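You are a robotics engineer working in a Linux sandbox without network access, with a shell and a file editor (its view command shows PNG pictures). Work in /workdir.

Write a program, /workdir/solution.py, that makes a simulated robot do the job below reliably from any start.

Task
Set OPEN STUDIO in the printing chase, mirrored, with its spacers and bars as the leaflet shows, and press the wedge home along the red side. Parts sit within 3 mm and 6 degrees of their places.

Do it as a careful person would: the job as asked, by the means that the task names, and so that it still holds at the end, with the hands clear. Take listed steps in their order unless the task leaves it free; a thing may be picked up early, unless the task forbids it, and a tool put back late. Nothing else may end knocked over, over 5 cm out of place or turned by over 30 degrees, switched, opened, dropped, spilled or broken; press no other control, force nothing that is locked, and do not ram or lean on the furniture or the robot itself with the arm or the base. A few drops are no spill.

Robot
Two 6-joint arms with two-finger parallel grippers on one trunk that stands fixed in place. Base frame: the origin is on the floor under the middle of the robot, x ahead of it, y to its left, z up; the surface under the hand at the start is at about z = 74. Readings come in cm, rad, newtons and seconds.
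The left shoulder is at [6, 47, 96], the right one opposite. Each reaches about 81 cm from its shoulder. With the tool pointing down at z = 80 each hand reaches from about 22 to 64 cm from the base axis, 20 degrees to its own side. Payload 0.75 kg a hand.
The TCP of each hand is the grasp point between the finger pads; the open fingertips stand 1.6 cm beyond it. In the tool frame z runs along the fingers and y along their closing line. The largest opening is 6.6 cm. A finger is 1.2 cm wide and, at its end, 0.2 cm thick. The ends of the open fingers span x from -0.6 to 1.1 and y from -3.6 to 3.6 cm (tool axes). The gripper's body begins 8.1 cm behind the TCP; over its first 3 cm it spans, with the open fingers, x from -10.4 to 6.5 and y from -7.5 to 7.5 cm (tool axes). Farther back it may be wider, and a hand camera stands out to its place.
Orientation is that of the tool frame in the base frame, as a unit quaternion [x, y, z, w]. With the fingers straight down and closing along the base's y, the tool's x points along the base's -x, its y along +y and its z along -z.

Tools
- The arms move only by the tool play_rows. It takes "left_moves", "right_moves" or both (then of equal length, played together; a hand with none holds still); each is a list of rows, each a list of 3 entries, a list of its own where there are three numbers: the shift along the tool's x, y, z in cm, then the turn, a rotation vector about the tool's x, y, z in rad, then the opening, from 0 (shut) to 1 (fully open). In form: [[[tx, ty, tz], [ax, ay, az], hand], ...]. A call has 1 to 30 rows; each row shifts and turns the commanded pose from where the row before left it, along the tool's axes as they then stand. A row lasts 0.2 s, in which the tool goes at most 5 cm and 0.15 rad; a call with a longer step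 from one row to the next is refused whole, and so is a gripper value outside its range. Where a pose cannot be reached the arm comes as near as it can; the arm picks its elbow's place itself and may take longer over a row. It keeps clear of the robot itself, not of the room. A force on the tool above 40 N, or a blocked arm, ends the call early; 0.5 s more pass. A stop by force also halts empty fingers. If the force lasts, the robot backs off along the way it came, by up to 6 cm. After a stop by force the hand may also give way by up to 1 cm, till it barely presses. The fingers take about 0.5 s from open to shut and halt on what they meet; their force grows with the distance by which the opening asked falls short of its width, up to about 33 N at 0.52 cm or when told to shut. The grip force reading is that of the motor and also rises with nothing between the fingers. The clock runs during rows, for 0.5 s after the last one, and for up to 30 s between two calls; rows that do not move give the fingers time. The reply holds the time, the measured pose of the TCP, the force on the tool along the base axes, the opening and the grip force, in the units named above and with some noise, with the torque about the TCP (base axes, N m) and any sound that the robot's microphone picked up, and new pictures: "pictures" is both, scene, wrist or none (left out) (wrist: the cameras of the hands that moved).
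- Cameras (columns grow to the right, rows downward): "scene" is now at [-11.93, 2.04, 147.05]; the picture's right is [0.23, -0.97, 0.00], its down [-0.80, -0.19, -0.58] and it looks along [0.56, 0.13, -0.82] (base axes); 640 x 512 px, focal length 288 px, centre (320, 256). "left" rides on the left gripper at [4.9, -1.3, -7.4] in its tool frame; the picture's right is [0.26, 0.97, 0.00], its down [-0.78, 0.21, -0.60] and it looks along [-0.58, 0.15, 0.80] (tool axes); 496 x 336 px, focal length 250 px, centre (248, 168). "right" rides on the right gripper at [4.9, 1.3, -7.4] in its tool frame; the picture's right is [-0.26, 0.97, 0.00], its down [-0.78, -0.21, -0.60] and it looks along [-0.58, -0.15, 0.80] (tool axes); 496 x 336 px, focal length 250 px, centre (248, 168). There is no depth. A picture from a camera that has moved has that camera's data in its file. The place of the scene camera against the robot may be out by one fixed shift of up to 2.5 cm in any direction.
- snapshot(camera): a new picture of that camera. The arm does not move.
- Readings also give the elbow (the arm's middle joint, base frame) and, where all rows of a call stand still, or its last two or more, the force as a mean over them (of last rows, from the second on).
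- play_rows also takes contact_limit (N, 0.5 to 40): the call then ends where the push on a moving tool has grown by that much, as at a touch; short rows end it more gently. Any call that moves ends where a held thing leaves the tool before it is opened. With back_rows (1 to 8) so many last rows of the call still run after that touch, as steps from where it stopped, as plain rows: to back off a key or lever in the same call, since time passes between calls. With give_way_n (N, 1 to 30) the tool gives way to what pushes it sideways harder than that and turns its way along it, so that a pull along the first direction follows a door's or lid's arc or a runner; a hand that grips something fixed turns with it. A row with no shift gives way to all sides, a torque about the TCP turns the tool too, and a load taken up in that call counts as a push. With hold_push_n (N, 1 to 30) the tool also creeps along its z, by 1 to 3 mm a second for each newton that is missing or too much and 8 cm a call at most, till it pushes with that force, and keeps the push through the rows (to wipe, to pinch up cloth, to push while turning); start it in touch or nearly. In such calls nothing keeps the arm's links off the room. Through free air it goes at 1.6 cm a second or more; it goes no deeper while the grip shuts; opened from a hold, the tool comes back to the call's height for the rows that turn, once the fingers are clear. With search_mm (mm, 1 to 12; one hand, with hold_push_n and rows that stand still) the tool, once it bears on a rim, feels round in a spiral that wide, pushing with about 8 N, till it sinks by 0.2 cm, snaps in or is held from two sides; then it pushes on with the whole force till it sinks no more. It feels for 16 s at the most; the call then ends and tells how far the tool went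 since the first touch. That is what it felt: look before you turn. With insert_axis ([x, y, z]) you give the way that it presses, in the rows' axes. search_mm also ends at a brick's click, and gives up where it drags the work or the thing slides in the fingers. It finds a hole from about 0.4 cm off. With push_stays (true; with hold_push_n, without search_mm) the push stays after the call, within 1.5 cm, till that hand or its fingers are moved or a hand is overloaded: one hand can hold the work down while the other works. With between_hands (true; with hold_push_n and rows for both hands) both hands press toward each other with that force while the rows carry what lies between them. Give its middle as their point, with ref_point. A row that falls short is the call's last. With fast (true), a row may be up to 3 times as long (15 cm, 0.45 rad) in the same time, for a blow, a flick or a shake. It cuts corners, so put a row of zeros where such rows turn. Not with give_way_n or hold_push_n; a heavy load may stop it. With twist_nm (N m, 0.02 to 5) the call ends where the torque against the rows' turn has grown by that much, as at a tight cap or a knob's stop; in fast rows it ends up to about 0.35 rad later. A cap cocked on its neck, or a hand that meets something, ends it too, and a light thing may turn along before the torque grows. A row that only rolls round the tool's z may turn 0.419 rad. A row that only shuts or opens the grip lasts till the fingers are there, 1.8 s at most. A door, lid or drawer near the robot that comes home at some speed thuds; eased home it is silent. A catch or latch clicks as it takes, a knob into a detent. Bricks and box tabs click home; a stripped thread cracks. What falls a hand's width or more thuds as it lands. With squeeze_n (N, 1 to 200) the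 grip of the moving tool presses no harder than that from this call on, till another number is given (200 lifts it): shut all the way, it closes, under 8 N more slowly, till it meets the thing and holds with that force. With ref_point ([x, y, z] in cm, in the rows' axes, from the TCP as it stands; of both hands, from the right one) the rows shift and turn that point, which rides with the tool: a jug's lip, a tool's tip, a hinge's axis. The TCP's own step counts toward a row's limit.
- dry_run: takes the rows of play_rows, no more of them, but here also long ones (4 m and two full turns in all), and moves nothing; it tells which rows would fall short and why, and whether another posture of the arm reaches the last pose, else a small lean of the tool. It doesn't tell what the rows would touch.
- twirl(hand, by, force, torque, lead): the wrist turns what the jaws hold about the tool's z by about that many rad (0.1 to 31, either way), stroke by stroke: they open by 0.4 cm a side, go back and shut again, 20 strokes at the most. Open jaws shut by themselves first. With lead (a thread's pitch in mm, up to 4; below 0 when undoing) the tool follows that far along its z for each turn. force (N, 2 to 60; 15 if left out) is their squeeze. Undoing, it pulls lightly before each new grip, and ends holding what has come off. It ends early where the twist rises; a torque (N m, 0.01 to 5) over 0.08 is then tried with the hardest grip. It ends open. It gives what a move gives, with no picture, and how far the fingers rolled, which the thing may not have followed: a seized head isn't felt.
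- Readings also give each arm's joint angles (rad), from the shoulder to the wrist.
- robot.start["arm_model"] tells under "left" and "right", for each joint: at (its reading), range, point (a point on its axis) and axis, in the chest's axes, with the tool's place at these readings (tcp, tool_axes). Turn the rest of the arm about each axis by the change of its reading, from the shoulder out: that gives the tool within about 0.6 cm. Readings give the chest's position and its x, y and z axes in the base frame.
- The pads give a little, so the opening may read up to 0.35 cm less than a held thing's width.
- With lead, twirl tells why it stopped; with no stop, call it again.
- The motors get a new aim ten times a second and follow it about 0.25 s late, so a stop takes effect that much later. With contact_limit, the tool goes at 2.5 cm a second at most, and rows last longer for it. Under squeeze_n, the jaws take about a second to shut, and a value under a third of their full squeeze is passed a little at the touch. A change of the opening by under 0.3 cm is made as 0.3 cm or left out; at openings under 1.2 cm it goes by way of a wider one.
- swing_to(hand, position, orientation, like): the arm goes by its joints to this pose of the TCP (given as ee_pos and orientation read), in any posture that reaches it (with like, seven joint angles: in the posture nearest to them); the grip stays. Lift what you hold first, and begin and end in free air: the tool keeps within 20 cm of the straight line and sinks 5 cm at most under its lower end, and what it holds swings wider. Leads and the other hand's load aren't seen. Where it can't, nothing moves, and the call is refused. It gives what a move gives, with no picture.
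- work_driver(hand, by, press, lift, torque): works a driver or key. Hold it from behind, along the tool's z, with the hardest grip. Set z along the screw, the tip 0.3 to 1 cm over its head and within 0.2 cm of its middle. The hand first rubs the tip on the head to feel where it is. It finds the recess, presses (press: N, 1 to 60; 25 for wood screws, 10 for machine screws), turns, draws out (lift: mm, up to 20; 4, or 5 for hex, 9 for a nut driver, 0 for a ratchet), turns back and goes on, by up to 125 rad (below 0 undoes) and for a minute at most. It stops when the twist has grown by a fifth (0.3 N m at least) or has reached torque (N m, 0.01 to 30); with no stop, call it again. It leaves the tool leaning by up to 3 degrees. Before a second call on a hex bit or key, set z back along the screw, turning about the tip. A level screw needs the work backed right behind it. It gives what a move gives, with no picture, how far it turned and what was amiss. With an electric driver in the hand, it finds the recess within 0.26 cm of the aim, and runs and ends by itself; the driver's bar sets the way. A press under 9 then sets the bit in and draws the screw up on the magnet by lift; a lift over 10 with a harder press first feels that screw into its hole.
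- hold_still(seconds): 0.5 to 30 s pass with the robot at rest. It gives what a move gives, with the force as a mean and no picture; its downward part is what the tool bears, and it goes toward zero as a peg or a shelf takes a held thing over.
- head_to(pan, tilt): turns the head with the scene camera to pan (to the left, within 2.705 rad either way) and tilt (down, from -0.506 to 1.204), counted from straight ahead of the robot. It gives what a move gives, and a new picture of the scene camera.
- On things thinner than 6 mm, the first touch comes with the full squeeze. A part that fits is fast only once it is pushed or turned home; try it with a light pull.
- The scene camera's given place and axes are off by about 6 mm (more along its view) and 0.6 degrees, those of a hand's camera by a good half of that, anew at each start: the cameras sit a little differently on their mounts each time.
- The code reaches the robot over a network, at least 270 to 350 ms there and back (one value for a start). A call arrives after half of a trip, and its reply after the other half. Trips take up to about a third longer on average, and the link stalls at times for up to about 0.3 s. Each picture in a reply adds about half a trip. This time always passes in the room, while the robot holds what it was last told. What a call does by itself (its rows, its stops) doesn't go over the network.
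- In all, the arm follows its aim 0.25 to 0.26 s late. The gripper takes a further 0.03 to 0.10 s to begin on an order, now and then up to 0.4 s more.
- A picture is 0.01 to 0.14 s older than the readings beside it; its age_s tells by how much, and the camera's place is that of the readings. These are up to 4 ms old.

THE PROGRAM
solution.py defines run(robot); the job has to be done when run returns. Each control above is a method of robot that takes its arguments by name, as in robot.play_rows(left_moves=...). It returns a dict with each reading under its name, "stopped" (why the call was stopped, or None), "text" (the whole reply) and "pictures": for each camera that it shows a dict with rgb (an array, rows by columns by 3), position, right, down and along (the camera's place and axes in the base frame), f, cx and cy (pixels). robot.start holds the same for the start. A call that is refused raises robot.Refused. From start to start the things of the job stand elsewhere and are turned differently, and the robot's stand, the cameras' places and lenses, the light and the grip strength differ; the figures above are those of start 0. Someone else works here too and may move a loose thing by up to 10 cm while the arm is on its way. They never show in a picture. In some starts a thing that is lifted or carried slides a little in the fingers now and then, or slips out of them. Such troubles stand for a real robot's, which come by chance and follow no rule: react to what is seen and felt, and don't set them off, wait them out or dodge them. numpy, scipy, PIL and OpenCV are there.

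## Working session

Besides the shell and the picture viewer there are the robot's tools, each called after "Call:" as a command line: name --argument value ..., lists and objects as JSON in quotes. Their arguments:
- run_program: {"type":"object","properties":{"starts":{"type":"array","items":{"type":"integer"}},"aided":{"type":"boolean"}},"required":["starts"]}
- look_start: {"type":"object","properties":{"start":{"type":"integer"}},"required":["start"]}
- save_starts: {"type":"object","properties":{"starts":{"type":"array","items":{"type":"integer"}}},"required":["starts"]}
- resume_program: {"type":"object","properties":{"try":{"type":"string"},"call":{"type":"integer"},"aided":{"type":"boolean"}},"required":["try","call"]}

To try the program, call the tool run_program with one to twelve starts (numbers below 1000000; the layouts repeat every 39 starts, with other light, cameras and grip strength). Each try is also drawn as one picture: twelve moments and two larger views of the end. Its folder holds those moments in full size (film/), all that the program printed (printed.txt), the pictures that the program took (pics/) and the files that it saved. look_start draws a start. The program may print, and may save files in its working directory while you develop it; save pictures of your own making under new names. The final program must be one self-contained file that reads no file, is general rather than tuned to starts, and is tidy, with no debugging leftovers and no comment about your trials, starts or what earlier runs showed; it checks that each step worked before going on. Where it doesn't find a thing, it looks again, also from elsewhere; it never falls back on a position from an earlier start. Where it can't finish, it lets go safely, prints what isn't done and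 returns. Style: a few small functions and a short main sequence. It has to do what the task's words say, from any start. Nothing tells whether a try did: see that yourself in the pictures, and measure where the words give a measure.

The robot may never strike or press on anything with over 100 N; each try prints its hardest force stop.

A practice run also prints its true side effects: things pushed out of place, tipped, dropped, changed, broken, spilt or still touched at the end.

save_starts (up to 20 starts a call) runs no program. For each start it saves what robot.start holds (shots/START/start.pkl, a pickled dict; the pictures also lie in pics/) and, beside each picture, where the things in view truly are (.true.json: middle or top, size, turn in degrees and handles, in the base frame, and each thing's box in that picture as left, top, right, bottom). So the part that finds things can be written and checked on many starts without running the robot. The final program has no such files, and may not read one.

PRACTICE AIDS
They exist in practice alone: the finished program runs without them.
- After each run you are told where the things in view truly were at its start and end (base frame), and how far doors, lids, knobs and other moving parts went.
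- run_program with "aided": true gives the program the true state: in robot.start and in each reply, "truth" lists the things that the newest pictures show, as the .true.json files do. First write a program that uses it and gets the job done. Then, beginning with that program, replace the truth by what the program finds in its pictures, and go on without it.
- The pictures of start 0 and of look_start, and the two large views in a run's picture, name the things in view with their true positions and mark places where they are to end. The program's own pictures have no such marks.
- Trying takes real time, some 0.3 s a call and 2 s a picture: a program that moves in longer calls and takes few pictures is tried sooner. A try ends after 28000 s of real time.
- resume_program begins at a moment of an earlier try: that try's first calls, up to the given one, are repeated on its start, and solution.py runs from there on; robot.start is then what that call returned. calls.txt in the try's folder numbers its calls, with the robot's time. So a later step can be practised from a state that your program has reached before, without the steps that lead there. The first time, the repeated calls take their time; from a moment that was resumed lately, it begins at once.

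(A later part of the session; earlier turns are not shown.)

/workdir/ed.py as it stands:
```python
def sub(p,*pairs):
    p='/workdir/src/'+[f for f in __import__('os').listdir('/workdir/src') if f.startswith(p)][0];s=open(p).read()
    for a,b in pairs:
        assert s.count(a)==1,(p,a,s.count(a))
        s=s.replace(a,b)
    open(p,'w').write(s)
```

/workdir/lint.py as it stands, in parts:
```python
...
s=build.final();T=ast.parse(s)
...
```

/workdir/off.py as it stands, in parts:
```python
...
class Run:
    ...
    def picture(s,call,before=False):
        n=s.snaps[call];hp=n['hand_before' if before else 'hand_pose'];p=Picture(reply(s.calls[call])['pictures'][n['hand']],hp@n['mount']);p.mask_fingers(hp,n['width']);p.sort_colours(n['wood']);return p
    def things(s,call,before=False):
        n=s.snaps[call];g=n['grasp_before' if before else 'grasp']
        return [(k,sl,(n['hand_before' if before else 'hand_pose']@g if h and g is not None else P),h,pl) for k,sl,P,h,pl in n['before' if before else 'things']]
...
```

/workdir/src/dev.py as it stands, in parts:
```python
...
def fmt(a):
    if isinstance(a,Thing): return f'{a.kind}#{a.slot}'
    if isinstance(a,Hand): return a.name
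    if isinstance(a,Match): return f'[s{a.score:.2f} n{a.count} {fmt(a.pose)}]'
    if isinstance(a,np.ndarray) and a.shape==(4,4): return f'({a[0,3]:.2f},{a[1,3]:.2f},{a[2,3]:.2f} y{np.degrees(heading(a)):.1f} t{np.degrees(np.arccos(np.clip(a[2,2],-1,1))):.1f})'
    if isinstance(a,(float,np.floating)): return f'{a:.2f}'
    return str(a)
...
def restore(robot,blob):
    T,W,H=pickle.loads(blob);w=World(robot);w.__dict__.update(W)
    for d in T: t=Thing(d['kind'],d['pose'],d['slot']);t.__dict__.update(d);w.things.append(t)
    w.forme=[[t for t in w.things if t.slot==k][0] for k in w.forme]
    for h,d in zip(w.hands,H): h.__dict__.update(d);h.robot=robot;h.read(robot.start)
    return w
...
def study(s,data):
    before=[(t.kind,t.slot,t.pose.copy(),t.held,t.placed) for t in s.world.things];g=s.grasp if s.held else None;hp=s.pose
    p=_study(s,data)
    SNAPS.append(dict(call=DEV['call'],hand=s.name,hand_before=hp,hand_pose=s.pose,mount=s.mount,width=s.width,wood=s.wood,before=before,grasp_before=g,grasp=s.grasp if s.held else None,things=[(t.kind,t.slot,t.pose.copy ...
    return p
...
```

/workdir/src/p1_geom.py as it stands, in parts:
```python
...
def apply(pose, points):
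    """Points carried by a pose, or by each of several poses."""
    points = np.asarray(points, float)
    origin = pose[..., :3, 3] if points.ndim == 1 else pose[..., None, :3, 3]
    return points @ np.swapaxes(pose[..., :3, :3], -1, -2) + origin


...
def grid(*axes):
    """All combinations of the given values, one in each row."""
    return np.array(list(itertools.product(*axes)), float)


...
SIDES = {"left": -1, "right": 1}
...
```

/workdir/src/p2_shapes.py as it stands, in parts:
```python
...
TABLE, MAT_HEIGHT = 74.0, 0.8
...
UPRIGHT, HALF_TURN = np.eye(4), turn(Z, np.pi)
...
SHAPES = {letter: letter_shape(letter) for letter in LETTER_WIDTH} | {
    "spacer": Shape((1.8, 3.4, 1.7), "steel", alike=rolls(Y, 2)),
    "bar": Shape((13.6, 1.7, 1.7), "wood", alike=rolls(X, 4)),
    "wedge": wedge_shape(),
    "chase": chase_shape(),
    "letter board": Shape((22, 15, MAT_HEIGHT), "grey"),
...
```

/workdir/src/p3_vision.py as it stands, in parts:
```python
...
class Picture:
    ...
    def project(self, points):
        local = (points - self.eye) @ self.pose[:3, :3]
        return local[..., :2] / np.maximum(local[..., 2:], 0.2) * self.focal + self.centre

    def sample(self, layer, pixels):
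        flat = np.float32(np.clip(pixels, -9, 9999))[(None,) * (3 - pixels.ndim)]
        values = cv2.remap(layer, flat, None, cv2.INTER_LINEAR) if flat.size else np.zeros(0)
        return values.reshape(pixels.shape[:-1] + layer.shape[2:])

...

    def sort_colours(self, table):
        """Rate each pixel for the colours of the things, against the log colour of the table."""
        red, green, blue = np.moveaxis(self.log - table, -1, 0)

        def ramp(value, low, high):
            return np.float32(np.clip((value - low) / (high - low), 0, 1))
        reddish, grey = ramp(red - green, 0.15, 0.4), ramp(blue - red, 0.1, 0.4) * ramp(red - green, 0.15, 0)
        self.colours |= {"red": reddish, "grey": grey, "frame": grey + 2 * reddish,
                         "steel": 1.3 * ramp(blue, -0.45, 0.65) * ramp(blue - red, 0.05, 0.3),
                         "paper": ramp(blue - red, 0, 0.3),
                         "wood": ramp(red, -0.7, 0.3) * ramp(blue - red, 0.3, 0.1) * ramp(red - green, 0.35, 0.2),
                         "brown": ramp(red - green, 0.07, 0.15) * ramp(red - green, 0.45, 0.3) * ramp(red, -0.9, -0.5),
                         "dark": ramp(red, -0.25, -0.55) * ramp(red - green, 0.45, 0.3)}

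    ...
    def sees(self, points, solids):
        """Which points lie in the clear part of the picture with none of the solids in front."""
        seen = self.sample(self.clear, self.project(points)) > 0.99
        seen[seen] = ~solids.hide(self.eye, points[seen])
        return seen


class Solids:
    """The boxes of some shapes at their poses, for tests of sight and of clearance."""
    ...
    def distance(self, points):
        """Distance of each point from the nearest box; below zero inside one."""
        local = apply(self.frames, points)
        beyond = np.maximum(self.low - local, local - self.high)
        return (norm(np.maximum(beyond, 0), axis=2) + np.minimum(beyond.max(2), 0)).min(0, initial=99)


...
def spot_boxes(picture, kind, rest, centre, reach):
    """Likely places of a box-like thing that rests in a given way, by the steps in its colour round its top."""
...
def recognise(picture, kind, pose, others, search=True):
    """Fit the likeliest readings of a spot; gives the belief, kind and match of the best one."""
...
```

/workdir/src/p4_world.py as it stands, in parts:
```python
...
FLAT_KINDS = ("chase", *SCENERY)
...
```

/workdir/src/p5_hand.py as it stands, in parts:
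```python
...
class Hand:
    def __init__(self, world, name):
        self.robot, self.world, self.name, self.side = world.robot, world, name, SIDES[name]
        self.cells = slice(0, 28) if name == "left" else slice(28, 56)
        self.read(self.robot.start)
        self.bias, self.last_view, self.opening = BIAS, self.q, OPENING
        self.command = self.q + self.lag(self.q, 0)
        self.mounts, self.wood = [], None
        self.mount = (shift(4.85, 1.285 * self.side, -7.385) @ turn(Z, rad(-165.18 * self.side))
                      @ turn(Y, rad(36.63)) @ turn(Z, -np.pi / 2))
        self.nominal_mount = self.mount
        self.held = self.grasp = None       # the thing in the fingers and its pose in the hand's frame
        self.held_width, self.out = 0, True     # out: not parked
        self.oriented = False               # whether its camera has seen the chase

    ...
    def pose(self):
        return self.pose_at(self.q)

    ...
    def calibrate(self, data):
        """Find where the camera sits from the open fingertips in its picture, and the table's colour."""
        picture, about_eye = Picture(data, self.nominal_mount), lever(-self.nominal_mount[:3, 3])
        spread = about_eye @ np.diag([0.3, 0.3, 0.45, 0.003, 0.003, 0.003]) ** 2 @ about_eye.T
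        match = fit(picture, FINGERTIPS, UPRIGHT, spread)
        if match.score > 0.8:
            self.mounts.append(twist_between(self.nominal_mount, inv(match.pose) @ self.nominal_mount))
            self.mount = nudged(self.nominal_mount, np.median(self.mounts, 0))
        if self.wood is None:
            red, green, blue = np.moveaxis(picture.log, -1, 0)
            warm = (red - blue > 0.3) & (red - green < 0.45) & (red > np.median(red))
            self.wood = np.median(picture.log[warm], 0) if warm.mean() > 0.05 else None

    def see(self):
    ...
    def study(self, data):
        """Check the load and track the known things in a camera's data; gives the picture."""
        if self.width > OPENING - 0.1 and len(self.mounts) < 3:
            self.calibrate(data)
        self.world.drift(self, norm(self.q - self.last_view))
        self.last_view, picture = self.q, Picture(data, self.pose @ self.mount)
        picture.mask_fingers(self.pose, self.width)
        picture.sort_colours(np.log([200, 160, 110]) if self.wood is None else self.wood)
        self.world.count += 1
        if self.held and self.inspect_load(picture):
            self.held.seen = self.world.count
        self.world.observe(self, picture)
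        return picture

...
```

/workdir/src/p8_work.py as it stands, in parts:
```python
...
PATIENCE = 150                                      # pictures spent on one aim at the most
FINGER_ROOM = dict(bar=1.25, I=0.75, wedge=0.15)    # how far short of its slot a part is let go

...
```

View /workdir/v/a.png

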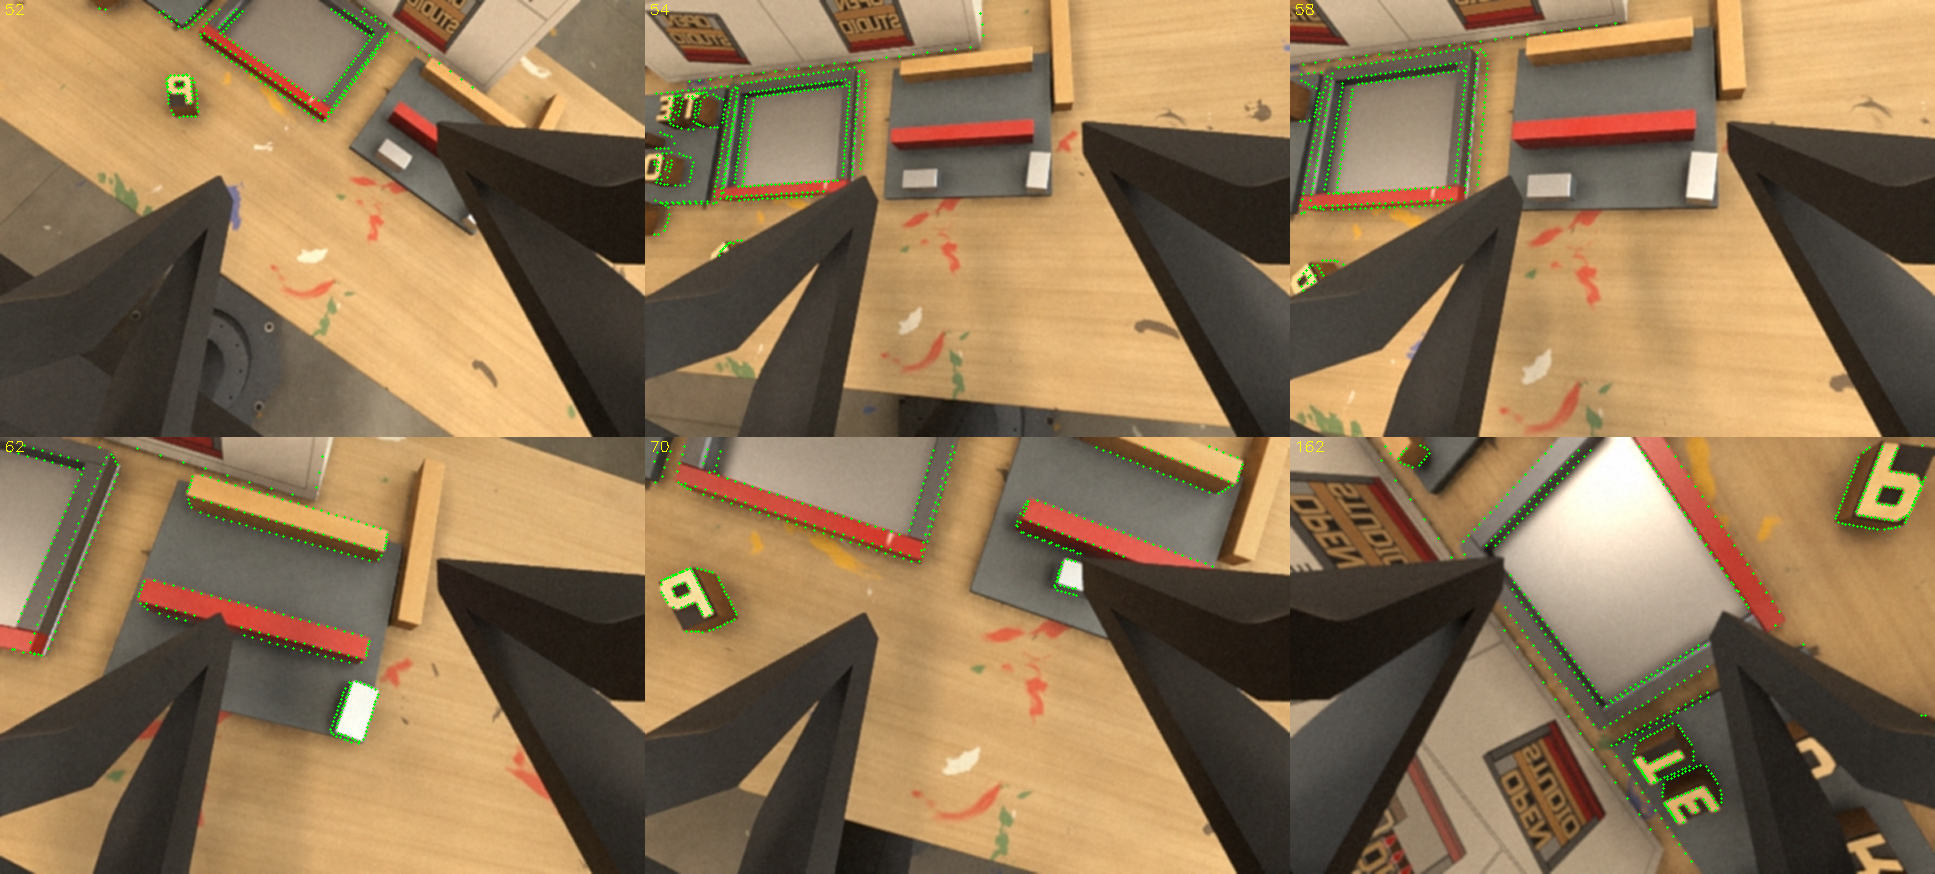

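```bash
cd /workdir && export OMP_NUM_THREADS=1 && cat > an73.py <<'EOF'
from off import *
r=Run('043_start46')
for call in (54,58):
    p=r.picture(call);T=r.things(call)
    ch=[P for k,sl,P,h,pl in T if k=='chase'][0];lf=[P for k,sl,P,h,pl in T if k=='leaflet'][0]
    print(call,fmt(ch),fmt(lf),r.snaps[call]['wood'],np.exp(r.snaps[call]['wood'])-20)
    for v,k,P in spot_boxes(p,'bar board',UPRIGHT,ch[:3,3]-21*Y,26):
        core=apply(P,grid(*[(-0.6,0,0.6)]*3)*SHAPES[k].half)
        b,_,m=recognise(p,k,P,[(SHAPES[a],Q) for a,sl,Q,h,pl in T])
        print('  ',round(v,2),fmt(P),[(a,(Solids([(SHAPES[a],Q)]).distance(core)<.9).mean().round(2)) for a,sl,Q,h,pl in T if a in FLAT_KINDS],round(b,2),fmt(m))
    cv2.imwrite(f'v/g{call}.png',p.colours['grey']*255)
EOF
python3 an73.py; awk '$1>=50 && $1<=162' runs/043_start46/log.txt | grep -E "(track|absorb) (bar#19|spacer#18|wedge)" | grep track | awk '{print $1,$3,$(NF-1),$NF}' | tr '\n' ';'; grep -E "^ +5[0-9] " runs/043_start46/log.txt | grep -E "found|unfit" | head
```

```text
54 (52.85,10.14,74.80 y-88.4 t0.1) (67.81,9.16,88.80 y-89.7 t0.0) [5.07 4.96 4.75] [139.7  122.09  95.09]
58 (53.00,10.22,74.79 y-88.1 t0.1) (67.93,9.31,88.80 y-89.5 t0.0) [5.07 4.96 4.75] [139.7  122.09  95.09]
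62 wedge#17 0.98 1.00;64 wedge#17 0.99 1.00;66 wedge#17 0.97 0.62;66 spacer#18 0.01 1.00;68 wedge#17 0.96 0.50;70 wedge#17 0.99 0.62;70 spacer#18 0.85 0.50;72 wedge#17 1.00 1.00;72 spacer#18 0.70 0.75;76 wedge#17 0.99 1.00;76 spacer#18 0.83 1.00;79 wedge#17 0.99 1.00;79 spacer#18 0.89 1.00;84 wedge#17 0.96 0.62;84 spacer#18 0.93 1.00;86 wedge#17 0.99 0.50;88 wedge#17 0.98 0.50;88 bar#19 0.83 1.00;88 spacer#18 0.80 0.88;95 wedge#17 0.82 0.38;98 wedge#17 0.89 0.25;98 spacer#18 0.56 1.00;101 wedge#17 1.00 0.50;101 bar#19 0.79 0.50;103 wedge#17 0.88 0.50;103 bar#19 0.65 1.00;105 wedge#17 0.99 0.50;105 spacer#18 0.94 1.00;105 bar#19 0.66 0.75;107 wedge#17 1.00 0.50;107 bar#19 0.74 0.75;107 spacer#18 0.75 0.38;112 wedge#17 0.92 0.50;112 spacer#18 0.92 1.00;116 wedge#17 0.96 0.00;116 spacer#18 0.90 0.50;118 wedge#17 0.98 1.00;118 spacer#18 0.88 1.00;118 bar#19 0.64 1.00;120 wedge#17 0.99 0.50;120 spacer#18 0.86 0.50;120 bar#19 0.65 0.62;123 wedge#17 0.91 1.00;123 bar#19 0.77 0.50;123 spacer#18 0.79 0.62;126 wedge#17 1.00 1.00;126 spacer#18 0.85 1.00;126 bar#19 0.62 0.50;136 bar#19 0.81 0.50;139 wedge#17 0.98 0.75;139 spacer#18 0.89 1.00;147 wedge#17 0.97 1.00;147 bar#19 0.67 1.00;147 spacer#18 0.81 1.00;149 wedge#17 0.98 0.62;149 spacer#18 0.92 1.00;149 bar#19 0.78 0.50;153 wedge#17 0.82 0.50;158 wedge#17 0.91 0.75;158 bar#19 0.91 0.50;158 spacer#18 0.70 0.75;[ WARN:0@0.554] global loadsave.cpp:1063 imwrite_ Unsupported depth image for selected encoder is fallbacked to CV_8U.
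```

```bash
cd /workdir && export OMP_NUM_THREADS=1 && cat > an74.py <<'EOF'
from off import *
import os
PTS=grid(np.arange(24,60,1.0),np.arange(-32,44,1.0),(TABLE,))
def est(p):
    px=p.project(PTS);ok=(p.sample(p.clear,px)>.99)&((PTS-p.eye)@p.pose[:3,2]>5)
    c=p.sample(p.log,px[ok]) if ok.sum() else np.zeros((0,3))
    if len(c)<50: return None,0
    red,green,blue=c.T
    warm=(red-blue>0.3)&(red-green<0.45)&(red>np.median(red))
    return (np.median(c[warm],0),warm.sum()) if warm.sum()>20 else (None,0)
for run in sorted(glob.glob('runs/04[123]_*')):
    r=Run(os.path.basename(run));line=run[5:]
    for name in SIDES:
        cs=[c for c,s in r.snaps.items() if s['hand']==name and c>0]
        E=[est(r.picture(c)) for c in cs[:8]]
        first=E[0];E=np.array([e for e,n in E if e is not None]);m=np.median(E,0)
        w=r.snaps[cs[-1]]['wood']
        line+=f'  {name[0]} used-med {(w-m).round(2)} first-med {None if first[0] is None else (first[0]-m).round(2)} sd {E.std(0).max():.2f}'
    print(line)
EOF
python3 an74.py
```

```text
041_start0  l used-med [0.02 0.04 0.06] first-med [0.03 0.04 0.05] sd 0.05  r used-med [-0.03 -0.    0.03] first-med [-0.  0.  0.] sd 0.06
041_start1  l used-med [-0.06 -0.06 -0.07] first-med [-0.08 -0.07 -0.07] sd 0.07  r used-med [0.04 0.05 0.07] first-med [0.1 0.1 0.1] sd 0.07
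041_start2  l used-med [-0.05 -0.05 -0.04] first-med [-0.04 -0.04 -0.03] sd 0.05  r used-med [-0.02 -0.01 -0.01] first-med [-0.01 -0.01 -0.01] sd 0.07
041_start23  l used-med [0.06 0.06 0.04] first-med [-0.04 -0.04 -0.06] sd 0.08  r used-med [-0.05 -0.05 -0.04] first-med [0.01 0.01 0.01] sd 0.08
041_start24  l used-med [-0.02 -0.02 -0.01] first-med [0.01 0.01 0.01] sd 0.05  r used-med [-0.01  0.01  0.03] first-med [-0.11 -0.12 -0.12] sd 0.05
041_start3  l used-med [-0.04 -0.03 -0.02] first-med [-0.02 -0.02 -0.02] sd 0.06  r used-med [-0.01  0.02  0.04] first-med [-0.03 -0.04 -0.09] sd 0.07
041_start32  l used-med [-0.07 -0.07 -0.05] first-med [-0.09 -0.1  -0.1 ] sd 0.05  r used-med [-0.    0.03  0.06] first-med [0.03 0.03 0.05] sd 0.06
041_start33  l used-med [0.03 0.03 0.04] first-med [0.02 0.03 0.03] sd 0.07  r used-med [ 0.01 -0.    0.01] first-med [-0.   -0.02 -0.03] sd 0.05
041_start35  l used-med [0.08 0.08 0.09] first-med [0.08 0.09 0.1 ] sd 0.07  r used-med [-0.02 -0.01  0.01] first-med [-0.02 -0.02 -0.  ] sd 0.06
041_start37  l used-med [ 0.12  0.05 -0.03] first-med [-0.07 -0.14 -0.19] sd 0.16  r used-med [0.07 0.08 0.09] first-med [0.1  0.11 0.12] sd 0.12
041_start38  l used-med [-0.01 -0.    0.  ] first-med [-0.01 -0.01 -0.01] sd 0.05  r used-med [-0.02 -0.    0.03] first-med [0.02 0.02 0.03] sd 0.04
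041_start6  l used-med [0.05 0.05 0.05] first-med [0.07 0.07 0.06] sd 0.04  r used-med [0.15 0.15 0.15] first-med [0.14 0.14 0.13] sd 0.07
042_start10  l used-med [-0.03 -0.03 -0.04] first-med [-0.05 -0.06 -0.07] sd 0.05  r used-med [-0.03 -0.01 -0.  ] first-med [0.01 0.02 0.02] sd 0.08
042_start11  l used-med [-0.01 -0.01 -0.01] first-med [ 0.  0. -0.] sd 0.06  r used-med [-0.   -0.    0.01] first-med [0.04 0.03 0.03] sd 0.02
042_start12  l used-med [0.02 0.03 0.04] first-med [0.   0.01 0.01] sd 0.04  r used-med [0.01 0.01 0.02] first-med [0.03 0.02 0.03] sd 0.06
042_start13  l used-med [-0.05 -0.06 -0.03] first-med [-0.01 -0.   -0.  ] sd 0.07  r used-med [-0.03 -0.03 -0.01] first-med [0.   0.   0.01] sd 0.09
042_start15  l used-med [-0.03 -0.03 -0.03] first-med [-0.01 -0.02 -0.02] sd 0.07  r used-med [0.12 0.12 0.14] first-med [0.06 0.05 0.05] sd 0.04
042_start16  l used-med [-0.03 -0.02 -0.01] first-med [-0. -0. -0.] sd 0.05  r used-med [0.03 0.02 0.03] first-med [0.07 0.06 0.07] sd 0.06
042_start35  l used-med [0.07 0.08 0.08] first-med [0.07 0.08 0.09] sd 0.07  r used-med [0.   0.   0.04] first-med [0.   0.   0.04] sd 0.06
042_start36  l used-med [-0.05 -0.05 -0.05] first-med [-0.02 -0.02 -0.01] sd 0.04  r used-med [-0.03 -0.    0.03] first-med [0.04 0.04 0.04] sd 0.07
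042_start4  l used-med [-0.02 -0.    0.02] first-med [-0.02 -0.02 -0.01] sd 0.07  r used-med [-0.06 -0.04 -0.01] first-med [0.01 0.03 0.03] sd 0.03
042_start5  l used-med [-0.    0.01  0.03] first-med [0.   0.01 0.01] sd 0.04  r used-med [0.04 0.05 0.07] first-med [0.05 0.07 0.08] sd 0.06
042_start8  l used-med [0.03 0.03 0.04] first-med [0.03 0.04 0.04] sd 0.06  r used-med [0.12 0.12 0.11] first-med [0.   0.02 0.  ] sd 0.06
042_start9  l used-med [-0.01  0.01  0.02] first-med [0.05 0.06 0.06] sd 0.04  r used-med [0.01 0.01 0.02] first-med [0.01 0.01 0.01] sd 0.05
043_start39  l used-med [-0.06 -0.04 -0.03] first-med [-0.04 -0.02 -0.01] sd 0.04  r used-med [-0.05 -0.03  0.  ] first-med [-0.03 -0.03 -0.02] sd 0.08
043_start46  l used-med [0.03 0.03 0.03] first-med [0.06 0.05 0.05] sd 0.03  r used-med [-0.37 -0.27 -0.1 ] first-med None sd 0.03
043_start57  l used-med [0.09 0.1  0.11] first-med [0.11 0.12 0.12] sd 0.08  r used-med [-0.05 -0.03  0.02] first-med [0.02 0.04 0.09] sd 0.07
043_start58  l used-med [-0.01 -0.01 -0.01] first-med [0. 0. 0.] sd 0.05  r used-med [-0.02  0.    0.02] first-med [0.04 0.04 0.04] sd 0.07
043_start59  l used-med [0.03 0.02 0.01] first-med [0.02 0.01 0.  ] sd 0.07  r used-med [-0.04 -0.03 -0.03] first-med [0.01 0.01 0.  ] sd 0.08
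043_start60  l used-med [-0.06 -0.06 -0.05] first-med [-0.07 -0.07 -0.07] sd 0.06  r used-med [-0.05 -0.02  0.  ] first-med [-0.03 -0.01 -0.01] sd 0.08
043_start61  l used-med [-0.   -0.    0.01] first-med [0.01 0.01 0.03] sd 0.06  r used-med [-0.03 -0.03 -0.01] first-med [-0.01 -0.01  0.  ] sd 0.05
043_start64  l used-med [-0.03 -0.01 -0.01] first-med [-0.02 -0.02 -0.01] sd 0.07  r used-med [-0.03 -0.03 -0.02] first-med [-0. -0.  0.] sd 0.05
043_start67  l used-med [0.1  0.04 0.01] first-med [-0.06 -0.07  0.01] sd 0.08  r used-med [-0.06 -0.04 -0.01] first-med [-0.02 -0.03 -0.01] sd 0.07
043_start68  l used-med [0.07 0.06 0.05] first-med [0.06 0.06 0.05] sd 0.07  r used-med [-0.09 -0.08 -0.07] first-med [-0.08 -0.07 -0.06] sd 0.06
043_start69  l used-med [-0.04 -0.02 -0.  ] first-med [-0.02 -0.02 -0.01] sd 0.03  r used-med [-0.02 -0.    0.04] first-med [0.01 0.02 0.03] sd 0.07
043_start70  l used-med [0.02 0.03 0.03] first-med [0.02 0.02 0.02] sd 0.04  r used-med [-0.06 -0.06 -0.05] first-med [-0.01 -0.01 -0.01] sd 0.05
```

```bash
cd /workdir && export OMP_NUM_THREADS=1 && cat > /tmp/e5.py <<'EOF'
from ed import sub
sub('p5',('''        self.mounts, self.wood = [], None
''','''        self.mounts, self.shades = [], []   # what the first pictures told of the camera's place and the table's colour
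'''),('''        """Find where the camera sits from the open fingertips in its picture, and the table's colour."""
''','''        """Find where the camera sits from the open fingertips in its picture."""
'''),('''        if self.wood is None:
            red, green, blue = np.moveaxis(picture.log, -1, 0)
            warm = (red - blue > 0.3) & (red - green < 0.45) & (red > np.median(red))
            self.wood = np.median(picture.log[warm], 0) if warm.mean() > 0.05 else None
''',''),('''        picture.sort_colours(np.log([200, 160, 110]) if self.wood is None else self.wood)
''','''        if len(self.shades) < 8:
            self.shades += picture.table_shades()
        picture.sort_colours(np.median(self.shades or [np.log([220, 180, 130])], 0))
'''))
sub('p3',('''    def sort_colours(self, table):
''','''    def table_shades(self):
        """The log colour of the bare table, in a list that is empty if too little of it shows."""
        points = grid(range(30, 58), range(-36, 46), (TABLE,))
        shades = self.sample(self.log, self.project(points[self.sees(points, Solids([]))]))
        if len(shades) < 200:
            return []
        red, green, blue = shades.T
        warm = (red - blue > 0.3) & (red - green < 0.45) & (red > np.median(red))
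        return [np.median(shades[warm], 0)] if warm.sum() > 50 else []

    def sort_colours(self, table):
'''))
sub('p8',('I=0.75, wedge','I=0.85, wedge'))
EOF
PYTHONPATH=. python3 /tmp/e5.py && sed -i "s/wood=s.wood/wood=np.median(s.shades or [np.log([220,180,130])],0)/" src/dev.py && sed -i "s/    for h,d in zip(w.hands,H): h.__dict__.update(d);/    for h,d in zip(w.hands,H): h.shades=[d['wood']]*8 if 'wood' in d else [];h.__dict__.update(d);/" src/dev.py && python3 lint.py && cat > an75.py <<'EOF'
from off import *
import os
for run in sorted(glob.glob('runs/04[23]_*')):
    r=Run(os.path.basename(run));line=run[5:]
    for name in SIDES:
        cs=[c for c,s in r.snaps.items() if s['hand']==name and c>0]
        S=[];D=[]
        for c in cs[:12]:
            if len(S)<8: S+=r.picture(c).table_shades()
            D.append(np.median(S or [np.log([220,180,130])],0))
        w=r.snaps[cs[-1]]['wood']
        line+=f'  {name[0]} n{len(S)} 2nd {(D[1]-w).round(2)} end {(D[-1]-w).round(2)}'
    print(line)
r=Run('043_start46');S=sum((r.picture(c).table_shades() for c in r.snaps if r.snaps[c]['hand']=='right' and c<=54),[])
for call in (54,58):
    p=r.picture(call);p.sort_colours(np.median(S,0));T=r.things(call)
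    ch=[P for k,sl,P,h,pl in T if k=='chase'][0]
    for v,k,P in spot_boxes(p,'bar board',UPRIGHT,ch[:3,3]-21*Y,26):
        b,_,m=recognise(p,k,P,[(SHAPES[a],Q) for a,sl,Q,h,pl in T]);print(call,round(v,2),round(b,2),fmt(m))
EOF
python3 an75.py
```

```text
unused def run
no doc: ['run', '__init__', '__init__', '__init__', '__init__', 'add', '__init__', 'read']
2244 lines 199 functions
042_start10  l n8 2nd [-0.01 -0.02 -0.01] end [0.03 0.02 0.03]  r n8 2nd [0.04 0.03 0.02] end [0.04 0.02 0.01]
042_start11  l n8 2nd [0.01 0.01 0.02] end [0.01 0.01 0.02]  r n8 2nd [0.05 0.04 0.03] end [ 0.01  0.01 -0.  ]
042_start12  l n8 2nd [0.01 0.01 0.01] end [-0.02 -0.03 -0.04]  r n8 2nd [0.01 0.01 0.  ] end [-0.01 -0.   -0.01]
042_start13  l n8 2nd [0.06 0.07 0.05] end [0.06 0.06 0.03]  r n8 2nd [0.03 0.03 0.  ] end [0.04 0.04 0.01]
042_start15  l n8 2nd [0.02 0.03 0.03] end [0.02 0.03 0.03]  r n8 2nd [-0.06 -0.07 -0.09] end [-0.1  -0.1  -0.12]
042_start16  l n8 2nd [0.02 0.01 0.01] end [0.03 0.03 0.02]  r n8 2nd [0.01 0.01 0.01] end [-0.03 -0.03 -0.03]
042_start35  l n8 2nd [-0.    0.    0.02] end [-0.07 -0.07 -0.07]  r n8 2nd [-0.03 -0.04 -0.04] end [ 0.03  0.02 -0.  ]
042_start36  l n8 2nd [0.06 0.06 0.07] end [0.04 0.05 0.05]  r n8 2nd [ 0.05  0.03 -0.01] end [ 0.03  0.01 -0.02]
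042_start4  l n8 2nd [0.03 0.01 0.01] end [ 0.02  0.   -0.02]  r n8 2nd [0.06 0.05 0.02] end [0.08 0.05 0.03]
042_start5  l n8 2nd [-0.   -0.02 -0.03] end [-0.   -0.02 -0.03]  r n8 2nd [-0.06 -0.07 -0.07] end [-0.01 -0.02 -0.04]
042_start8  l n8 2nd [-0.03 -0.03 -0.04] end [-0.04 -0.04 -0.06]  r n8 2nd [-0.08 -0.08 -0.1 ] end [-0.1  -0.09 -0.07]
042_start9  l n8 2nd [0.08 0.08 0.07] end [ 0.03  0.01 -0.01]  r n8 2nd [0.04 0.04 0.03] end [0.02 0.02 0.01]
043_start39  l n8 2nd [0.08 0.08 0.08] end [0.06 0.04 0.04]  r n8 2nd [ 0.   -0.02 -0.04] end [0.07 0.05 0.02]
043_start46  l n8 2nd [0. 0. 0.] end [-0.03 -0.03 -0.03]  r n8 2nd [0.37 0.26 0.1 ] end [0.38 0.27 0.1 ]
043_start57  l n8 2nd [-0.   -0.01  0.  ] end [-0.08 -0.09 -0.1 ]  r n8 2nd [ 0.02  0.01 -0.  ] end [0.05 0.05 0.04]
043_start58  l n8 2nd [0.02 0.03 0.03] end [-0.01 -0.01 -0.01]  r n8 2nd [0.05 0.03 0.02] end [ 0.02 -0.   -0.02]
043_start59  l n8 2nd [0.   0.01 0.01] end [-0.    0.01 -0.  ]  r n8 2nd [ 0.02  0.   -0.  ] end [0.05 0.04 0.04]
043_start60  l n8 2nd [0.04 0.03 0.02] end [0.07 0.06 0.06]  r n8 2nd [-0.04 -0.07 -0.08] end [0.06 0.04 0.02]
043_start61  l n8 2nd [0.01 0.01 0.03] end [ 0.01  0.01 -0.01]  r n8 2nd [0.01 0.01 0.01] end [0.04 0.04 0.03]
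043_start64  l n8 2nd [-0.   -0.01 -0.01] end [ 0.02  0.01 -0.  ]  r n8 2nd [0.04 0.03 0.02] end [0.05 0.04 0.03]
043_start67  l n8 2nd [-0.13 -0.1  -0.03] end [-0.12 -0.1  -0.05]  r n8 2nd [0.02 0.03 0.04] end [0.09 0.05 0.04]
043_start68  l n8 2nd [-0.03 -0.02 -0.02] end [-0.03 -0.02 -0.02]  r n8 2nd [0.07 0.07 0.07] end [0.09 0.08 0.08]
043_start69  l n8 2nd [0.05 0.03 0.03] end [0.04 0.02 0.01]  r n8 2nd [ 0.02 -0.01 -0.05] end [ 0.03  0.02 -0.02]
043_start70  l n8 2nd [-0.01 -0.02 -0.02] end [-0.01 -0.02 -0.02]  r n8 2nd [0.05 0.04 0.03] end [0.07 0.07 0.05]
54 0.75 0.87 [s0.79 n120 (52.67,-10.10,74.45 y90.3 t1.3)]
54 0.56 0.7 [s0.83 n46 (53.37,11.13,74.15 y91.5 t0.4)]
54 0.52 0.47 [s0.58 n82 (60.38,-10.31,74.90 y88.7 t1.5)]
58 0.7 0.84 [s0.76 n111 (52.95,-9.92,74.43 y90.5 t0.7)]
58 0.6 0.65 [s0.87 n67 (53.41,10.91,74.38 y92.6 t0.8)]
58 0.5 0.82 [s0.63 n79 (61.12,-9.85,74.41 y90.7 t1.0)]
```

```bash
cd /workdir && ls && cat build.py && python3 lint.py && wc -l src/*.py && ls runs | tail -5
```

```text
an1.py
an10.py
an11.py
an12.py
an13.py
an14.py
an15.py
an16.py
an2.py
an20.py
an21.py
an22.py
an23.py
an24.py
an25.py
an3.py
an30.py
an31.py
an32.py
an33.py
an34.py
an35.py
an36.py
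an37.py
an38.py
an39.py
an4.py
an40.py
an41.py
an42.py
an43.py
an44.py
an45.py
an46.py
an47.py
an48.py
an49.py
an5.py
an50.py
an51.py
an52.py
an53.py
an54.py
an55.py
an56.py
an57.py
an58.py
an59.py
an6.py
an7.py
an70.py
an71.py
an72.py
an73.py
an74.py
an75.py
an8.py
an9.py
build.py
calls.py
camerr.py
e10.py
e11.py
e12.py
e13.py
e2.py
e3.py
e4.py
e5.py
e6.py
e7.py
e8.py
e9.py
e_old.py
e_tmp.py
ed.py
finds.pkl
finger.pkl
finger2.pkl
kin0.py
lint.py
loads.pkl
mkreplay.py
mont.py
montage.py
o1.txt
o2.txt
off.py
pics
replay.py
res.py
resume.py
runs
shots
show.py
solution.py
src
start0
tab.py
v
vis0.py
xlib.py
"""python3 build.py final | python3 build.py dev [experiment.py]  -> solution.py"""
import sys,glob,re
def source(): return ''.join(open(f).read() for f in sorted(glob.glob('/workdir/src/p*.py')))
def final(): return ''.join(l for l in source().splitlines(True) if not re.match(r'\s*(note|checkpoint)\(',l))
RESUMABLE=[('def run(robot):\n    world = World(robot)\n','def run(robot, world=None):\n    world = world or World(robot)\n'),
 ('    persist("find the things", 3, survey, world)\n    persist("draw the chase nearer", 12, draw_chase, world)\n','    if world.home is None:\n        persist("find the things", 3, survey, world)\n        persist("draw the chase nearer", 12, draw_chase, world)\n'),
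 ('in enumerate(layout()):\n        persist(','in list(enumerate(layout()))[max(len(world.forme) - 1, 0):]:\n        persist(')]
if __name__=='__main__':
    if sys.argv[1]=='final': s=final()
    else:
        s=source()
        for a,b in RESUMABLE:
            assert s.count(a)==1,a
            s=s.replace(a,b)
        s+='\n\n'+(open(sys.argv[2]).read() if len(sys.argv)>2 else '')+'\n\n'+open('/workdir/src/dev.py').read()
    compile(s,'solution.py','exec');open('/workdir/solution.py','w').write(s);print(len(s.splitlines()),'lines')
unused def run
no doc: ['run', '__init__', '__init__', '__init__', '__init__', 'add', '__init__', 'read']
2244 lines 199 functions
    90 src/dev.py
   136 src/p1_geom.py
   185 src/p2_shapes.py
   378 src/p3_vision.py
   363 src/p4_world.py
   343 src/p5_hand.py
   113 src/p6_survey.py
   252 src/p7_plan.py
   505 src/p8_work.py
  2365 total
043_start64
043_start67
043_start68
043_start69
043_start70
```

```bash
cd /workdir && python3 build.py dev && cat src/dev.py && cat res.py
```

```text
2370 lines
# ---- development harness
import pickle, time, traceback
np.set_printoptions(precision=2,suppress=True,linewidth=200)
LOG=[];DEV={'call':0,'truth':[],'world':None}
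def fmt(a):
    if isinstance(a,Thing): return f'{a.kind}#{a.slot}'
    if isinstance(a,Hand): return a.name
    if isinstance(a,Match): return f'[s{a.score:.2f} n{a.count} {fmt(a.pose)}]'
    if isinstance(a,np.ndarray) and a.shape==(4,4): return f'({a[0,3]:.2f},{a[1,3]:.2f},{a[2,3]:.2f} y{np.degrees(heading(a)):.1f} t{np.degrees(np.arccos(np.clip(a[2,2],-1,1))):.1f})'
    if isinstance(a,(float,np.floating)): return f'{a:.2f}'
    return str(a)
def note(*a):
    if a[0]=='': return
    LOG.append(f"{DEV['call']:4d} "+' '.join(fmt(x) for x in a))
    if a[0] in ('!failed','!trouble','!dropped','!cut short','!earlier','!resync') and sum(l[4:]==LOG[-1][4:] for l in LOG)<2: print(LOG[-1][:110])
def kind_of(t):
    n=t['name']
    if n.startswith('letter'): return n.split()[1].upper()
    if n=='furniture board': return 'bar board' if t['size'][0]<20 else 'letter board'
    return {'printing chase':'chase','metal spacer':'spacer','spacing bar':'bar','locking wedge':'wedge','forme leaflet':'leaflet'}.get(n,n)
class Recorder:
    def __init__(s,robot): s.robot,s.start,s.Refused,s.calls=robot,robot.start,robot.Refused,[];s.keep('start',{},robot.start)
    def keep(s,name,kw,r):
        c={k:v for k,v in r.items() if k!='pictures'};c['pictures']={n:{k:v for k,v in p.items() if k!='rgb'} for n,p in (r.get('pictures') or {}).items()}
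        s.calls.append((name,kw,c));DEV['call']=len(s.calls)-1
        if r.get('pictures') and r.get('truth'): DEV['truth']=r['truth']
    def __getattr__(s,name):
        def f(**kw):
            r=getattr(s.robot,name)(**kw);s.keep(name,kw,r);return r
        return f
_run=globals().get('run')
def run(robot):
    rec=Recorder(robot);t=time.time()
    try: _run(rec)
    except Exception: print(traceback.format_exc()[-1200:])
    finally:
        print(f'calls {len(rec.calls)} pics {sum(bool(c[2]["pictures"]) for c in rec.calls)} real {time.time()-t:.0f}s cpu {time.process_time():.0f}s clock {rec.calls[-1][2]["clock"]:.0f}')
        open('log.txt','w').write('\n'.join(LOG)+'\n');pickle.dump(rec.calls,open('rec.pkl','wb'));pickle.dump(SNAPS,open('snaps.pkl','wb'));pickle.dump(CHECKS,open('checks.pkl','wb'))
def all_truth(calls):
    T={}
    for c in calls:
        for t in c[2].get('truth') or []: T[(t['name'],tuple(t['centre']))]=t
    return list(T.values())
def compare(world,truth):
    """rigid-align estimates with truth"""
    pairs=[]
    for th in world.things:
        c=[t for t in truth if kind_of(t)==th.kind]
        if c: pairs.append((th,min(c,key=lambda t:norm(np.array(t['centre'])-th.position))))
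    A=np.array([th.position for th,t in pairs if th.kind!='leaflet']);B=np.array([t['centre'] for th,t in pairs if th.kind!='leaflet'])
    w=np.ones(len(A))
    for _ in range(4):
        a,b=np.average(A,0,w),np.average(B,0,w);H=((A-a)[:,:2]*w[:,None]).T@(B-b)[:,:2];ang=np.arctan2(H[0,1]-H[1,0],H[0,0]+H[1,1])
        M=shift(b[0],b[1],0)@turn(Z,ang)@shift(-a[0],-a[1],0);w=1/(1+(norm(apply(M,A)-B,axis=1)/.3)**2)
    out=[]
    for th,t in pairs:
        P=M@th.pose;e=P[:3,3]-t['centre'];per=180 if len(th.shape.alike)>1 else 360
        dy=(np.degrees(heading(P))-t['yaw']+per/2)%per-per/2;tilt=np.degrees(np.arccos(np.clip(P[2,2],-1,1)));tilt=min(tilt,180-tilt) if th.kind in('spacer','bar') else tilt
        dt=tilt-t['tilt'];dt=(dt+45)%90-45 if th.kind=='bar' else dt
        out.append((th,e,dy,dt))
    return M,out,[kind_of(t) for t in truth if not any(t is u for _,u in pairs)]
def compare_now(world,calls):
    truth=all_truth(calls)
    if not truth: return
    M,out,missing=compare(world,truth);print(fmt(M),'missing',missing,[k for k in FLAT_KINDS+('A','R') if not world.all(k)],'rms',np.round(np.sqrt(np.median([e**2 for _,e,_,_ in out],0)),2))
    for th,e,dy,dt in out:
        if norm(e)>.8 or (th.kind!='spacer' and (abs(dy)>6 or abs(dt)>8)) or th.misses: print('   ',fmt(th),np.round(e,2),f'{dy:.1f} {dt:.1f} flat{th.flat:d} m{th.misses} s{th.sightings} d{th.detail:.1f} r{th.rating:.2f}')
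def true_misfit(kind,slot):
    T=DEV['truth'];c=[t for t in T if kind_of(t)=='chase'];P=[t for t in T if kind_of(t)==kind]
    if c: DEV['chase']=c[0]
    if not P or 'chase' not in DEV: return 'n/a'
    c=DEV['chase'];C=shift(*c['centre'])@turn(Z,rad(c['yaw']));t=min(P,key=lambda t:norm(apply(C,slot[:3,3])-t['centre']))
    d=apply(inv(C),t['centre'])-slot[:3,3]
    return f"true({d[0]:.1f},{d[1]:.1f},{d[2]:.1f} y{(t['yaw']-c['yaw']+90)%180-90:.0f} t{t['tilt']}) ch{c['centre'][:2]}{c['yaw']:.0f}"
SNAPS=[];CHECKS={}
def checkpoint(world):
    CHECKS[DEV['call']]=pickle.dumps(([dict(t.__dict__) for t in world.things],{k:[t.slot for t in v] if k=='forme' else v for k,v in world.__dict__.items() if k not in('things','hands','focus','robot')},[{k:v for k,v in h.__dict__.items() if k not in('world','held','robot','reply')} for h in world.hands]))
def restore(robot,blob):
    T,W,H=pickle.loads(blob);w=World(robot);w.__dict__.update(W)
    for d in T: t=Thing(d['kind'],d['pose'],d['slot']);t.__dict__.update(d);w.things.append(t)
    w.forme=[[t for t in w.things if t.slot==k][0] for k in w.forme]
    for h,d in zip(w.hands,H): h.shades=[d['wood']]*8 if 'wood' in d else [];h.__dict__.update(d);h.robot=robot;h.read(robot.start)
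    return w
_study=Hand.study
def study(s,data):
    before=[(t.kind,t.slot,t.pose.copy(),t.held,t.placed) for t in s.world.things];g=s.grasp if s.held else None;hp=s.pose
    p=_study(s,data)
    SNAPS.append(dict(call=DEV['call'],hand=s.name,hand_before=hp,hand_pose=s.pose,mount=s.mount,width=s.width,wood=np.median(s.shades or [np.log([220,180,130])],0),before=before,grasp_before=g,grasp=s.grasp if s.held else None,things=[(t.kind,t.slot,t.pose.copy(),t.held,t.placed) for t in s.world.things]))
    return p
Hand.study=study
"""res.py PREFIX : judge runs from the last truth (aided) and summarise the log"""
import sys,glob,re,collections
for d in sorted(glob.glob(f'/workdir/runs/{sys.argv[1]}_*'),key=lambda d:int(d.split('start')[-1])):
    L=open(d+'/log.txt').read().splitlines()
    c=collections.Counter(re.sub(r'^ *\d+ ','',l)[:70] if 'trouble' in l else l.split()[1] for l in L if re.search(r'!(trouble|dropped|cut|earlier|resync|drag|stage|handover|foot)',l))
    print(d.split('/')[-1],dict(c))
```

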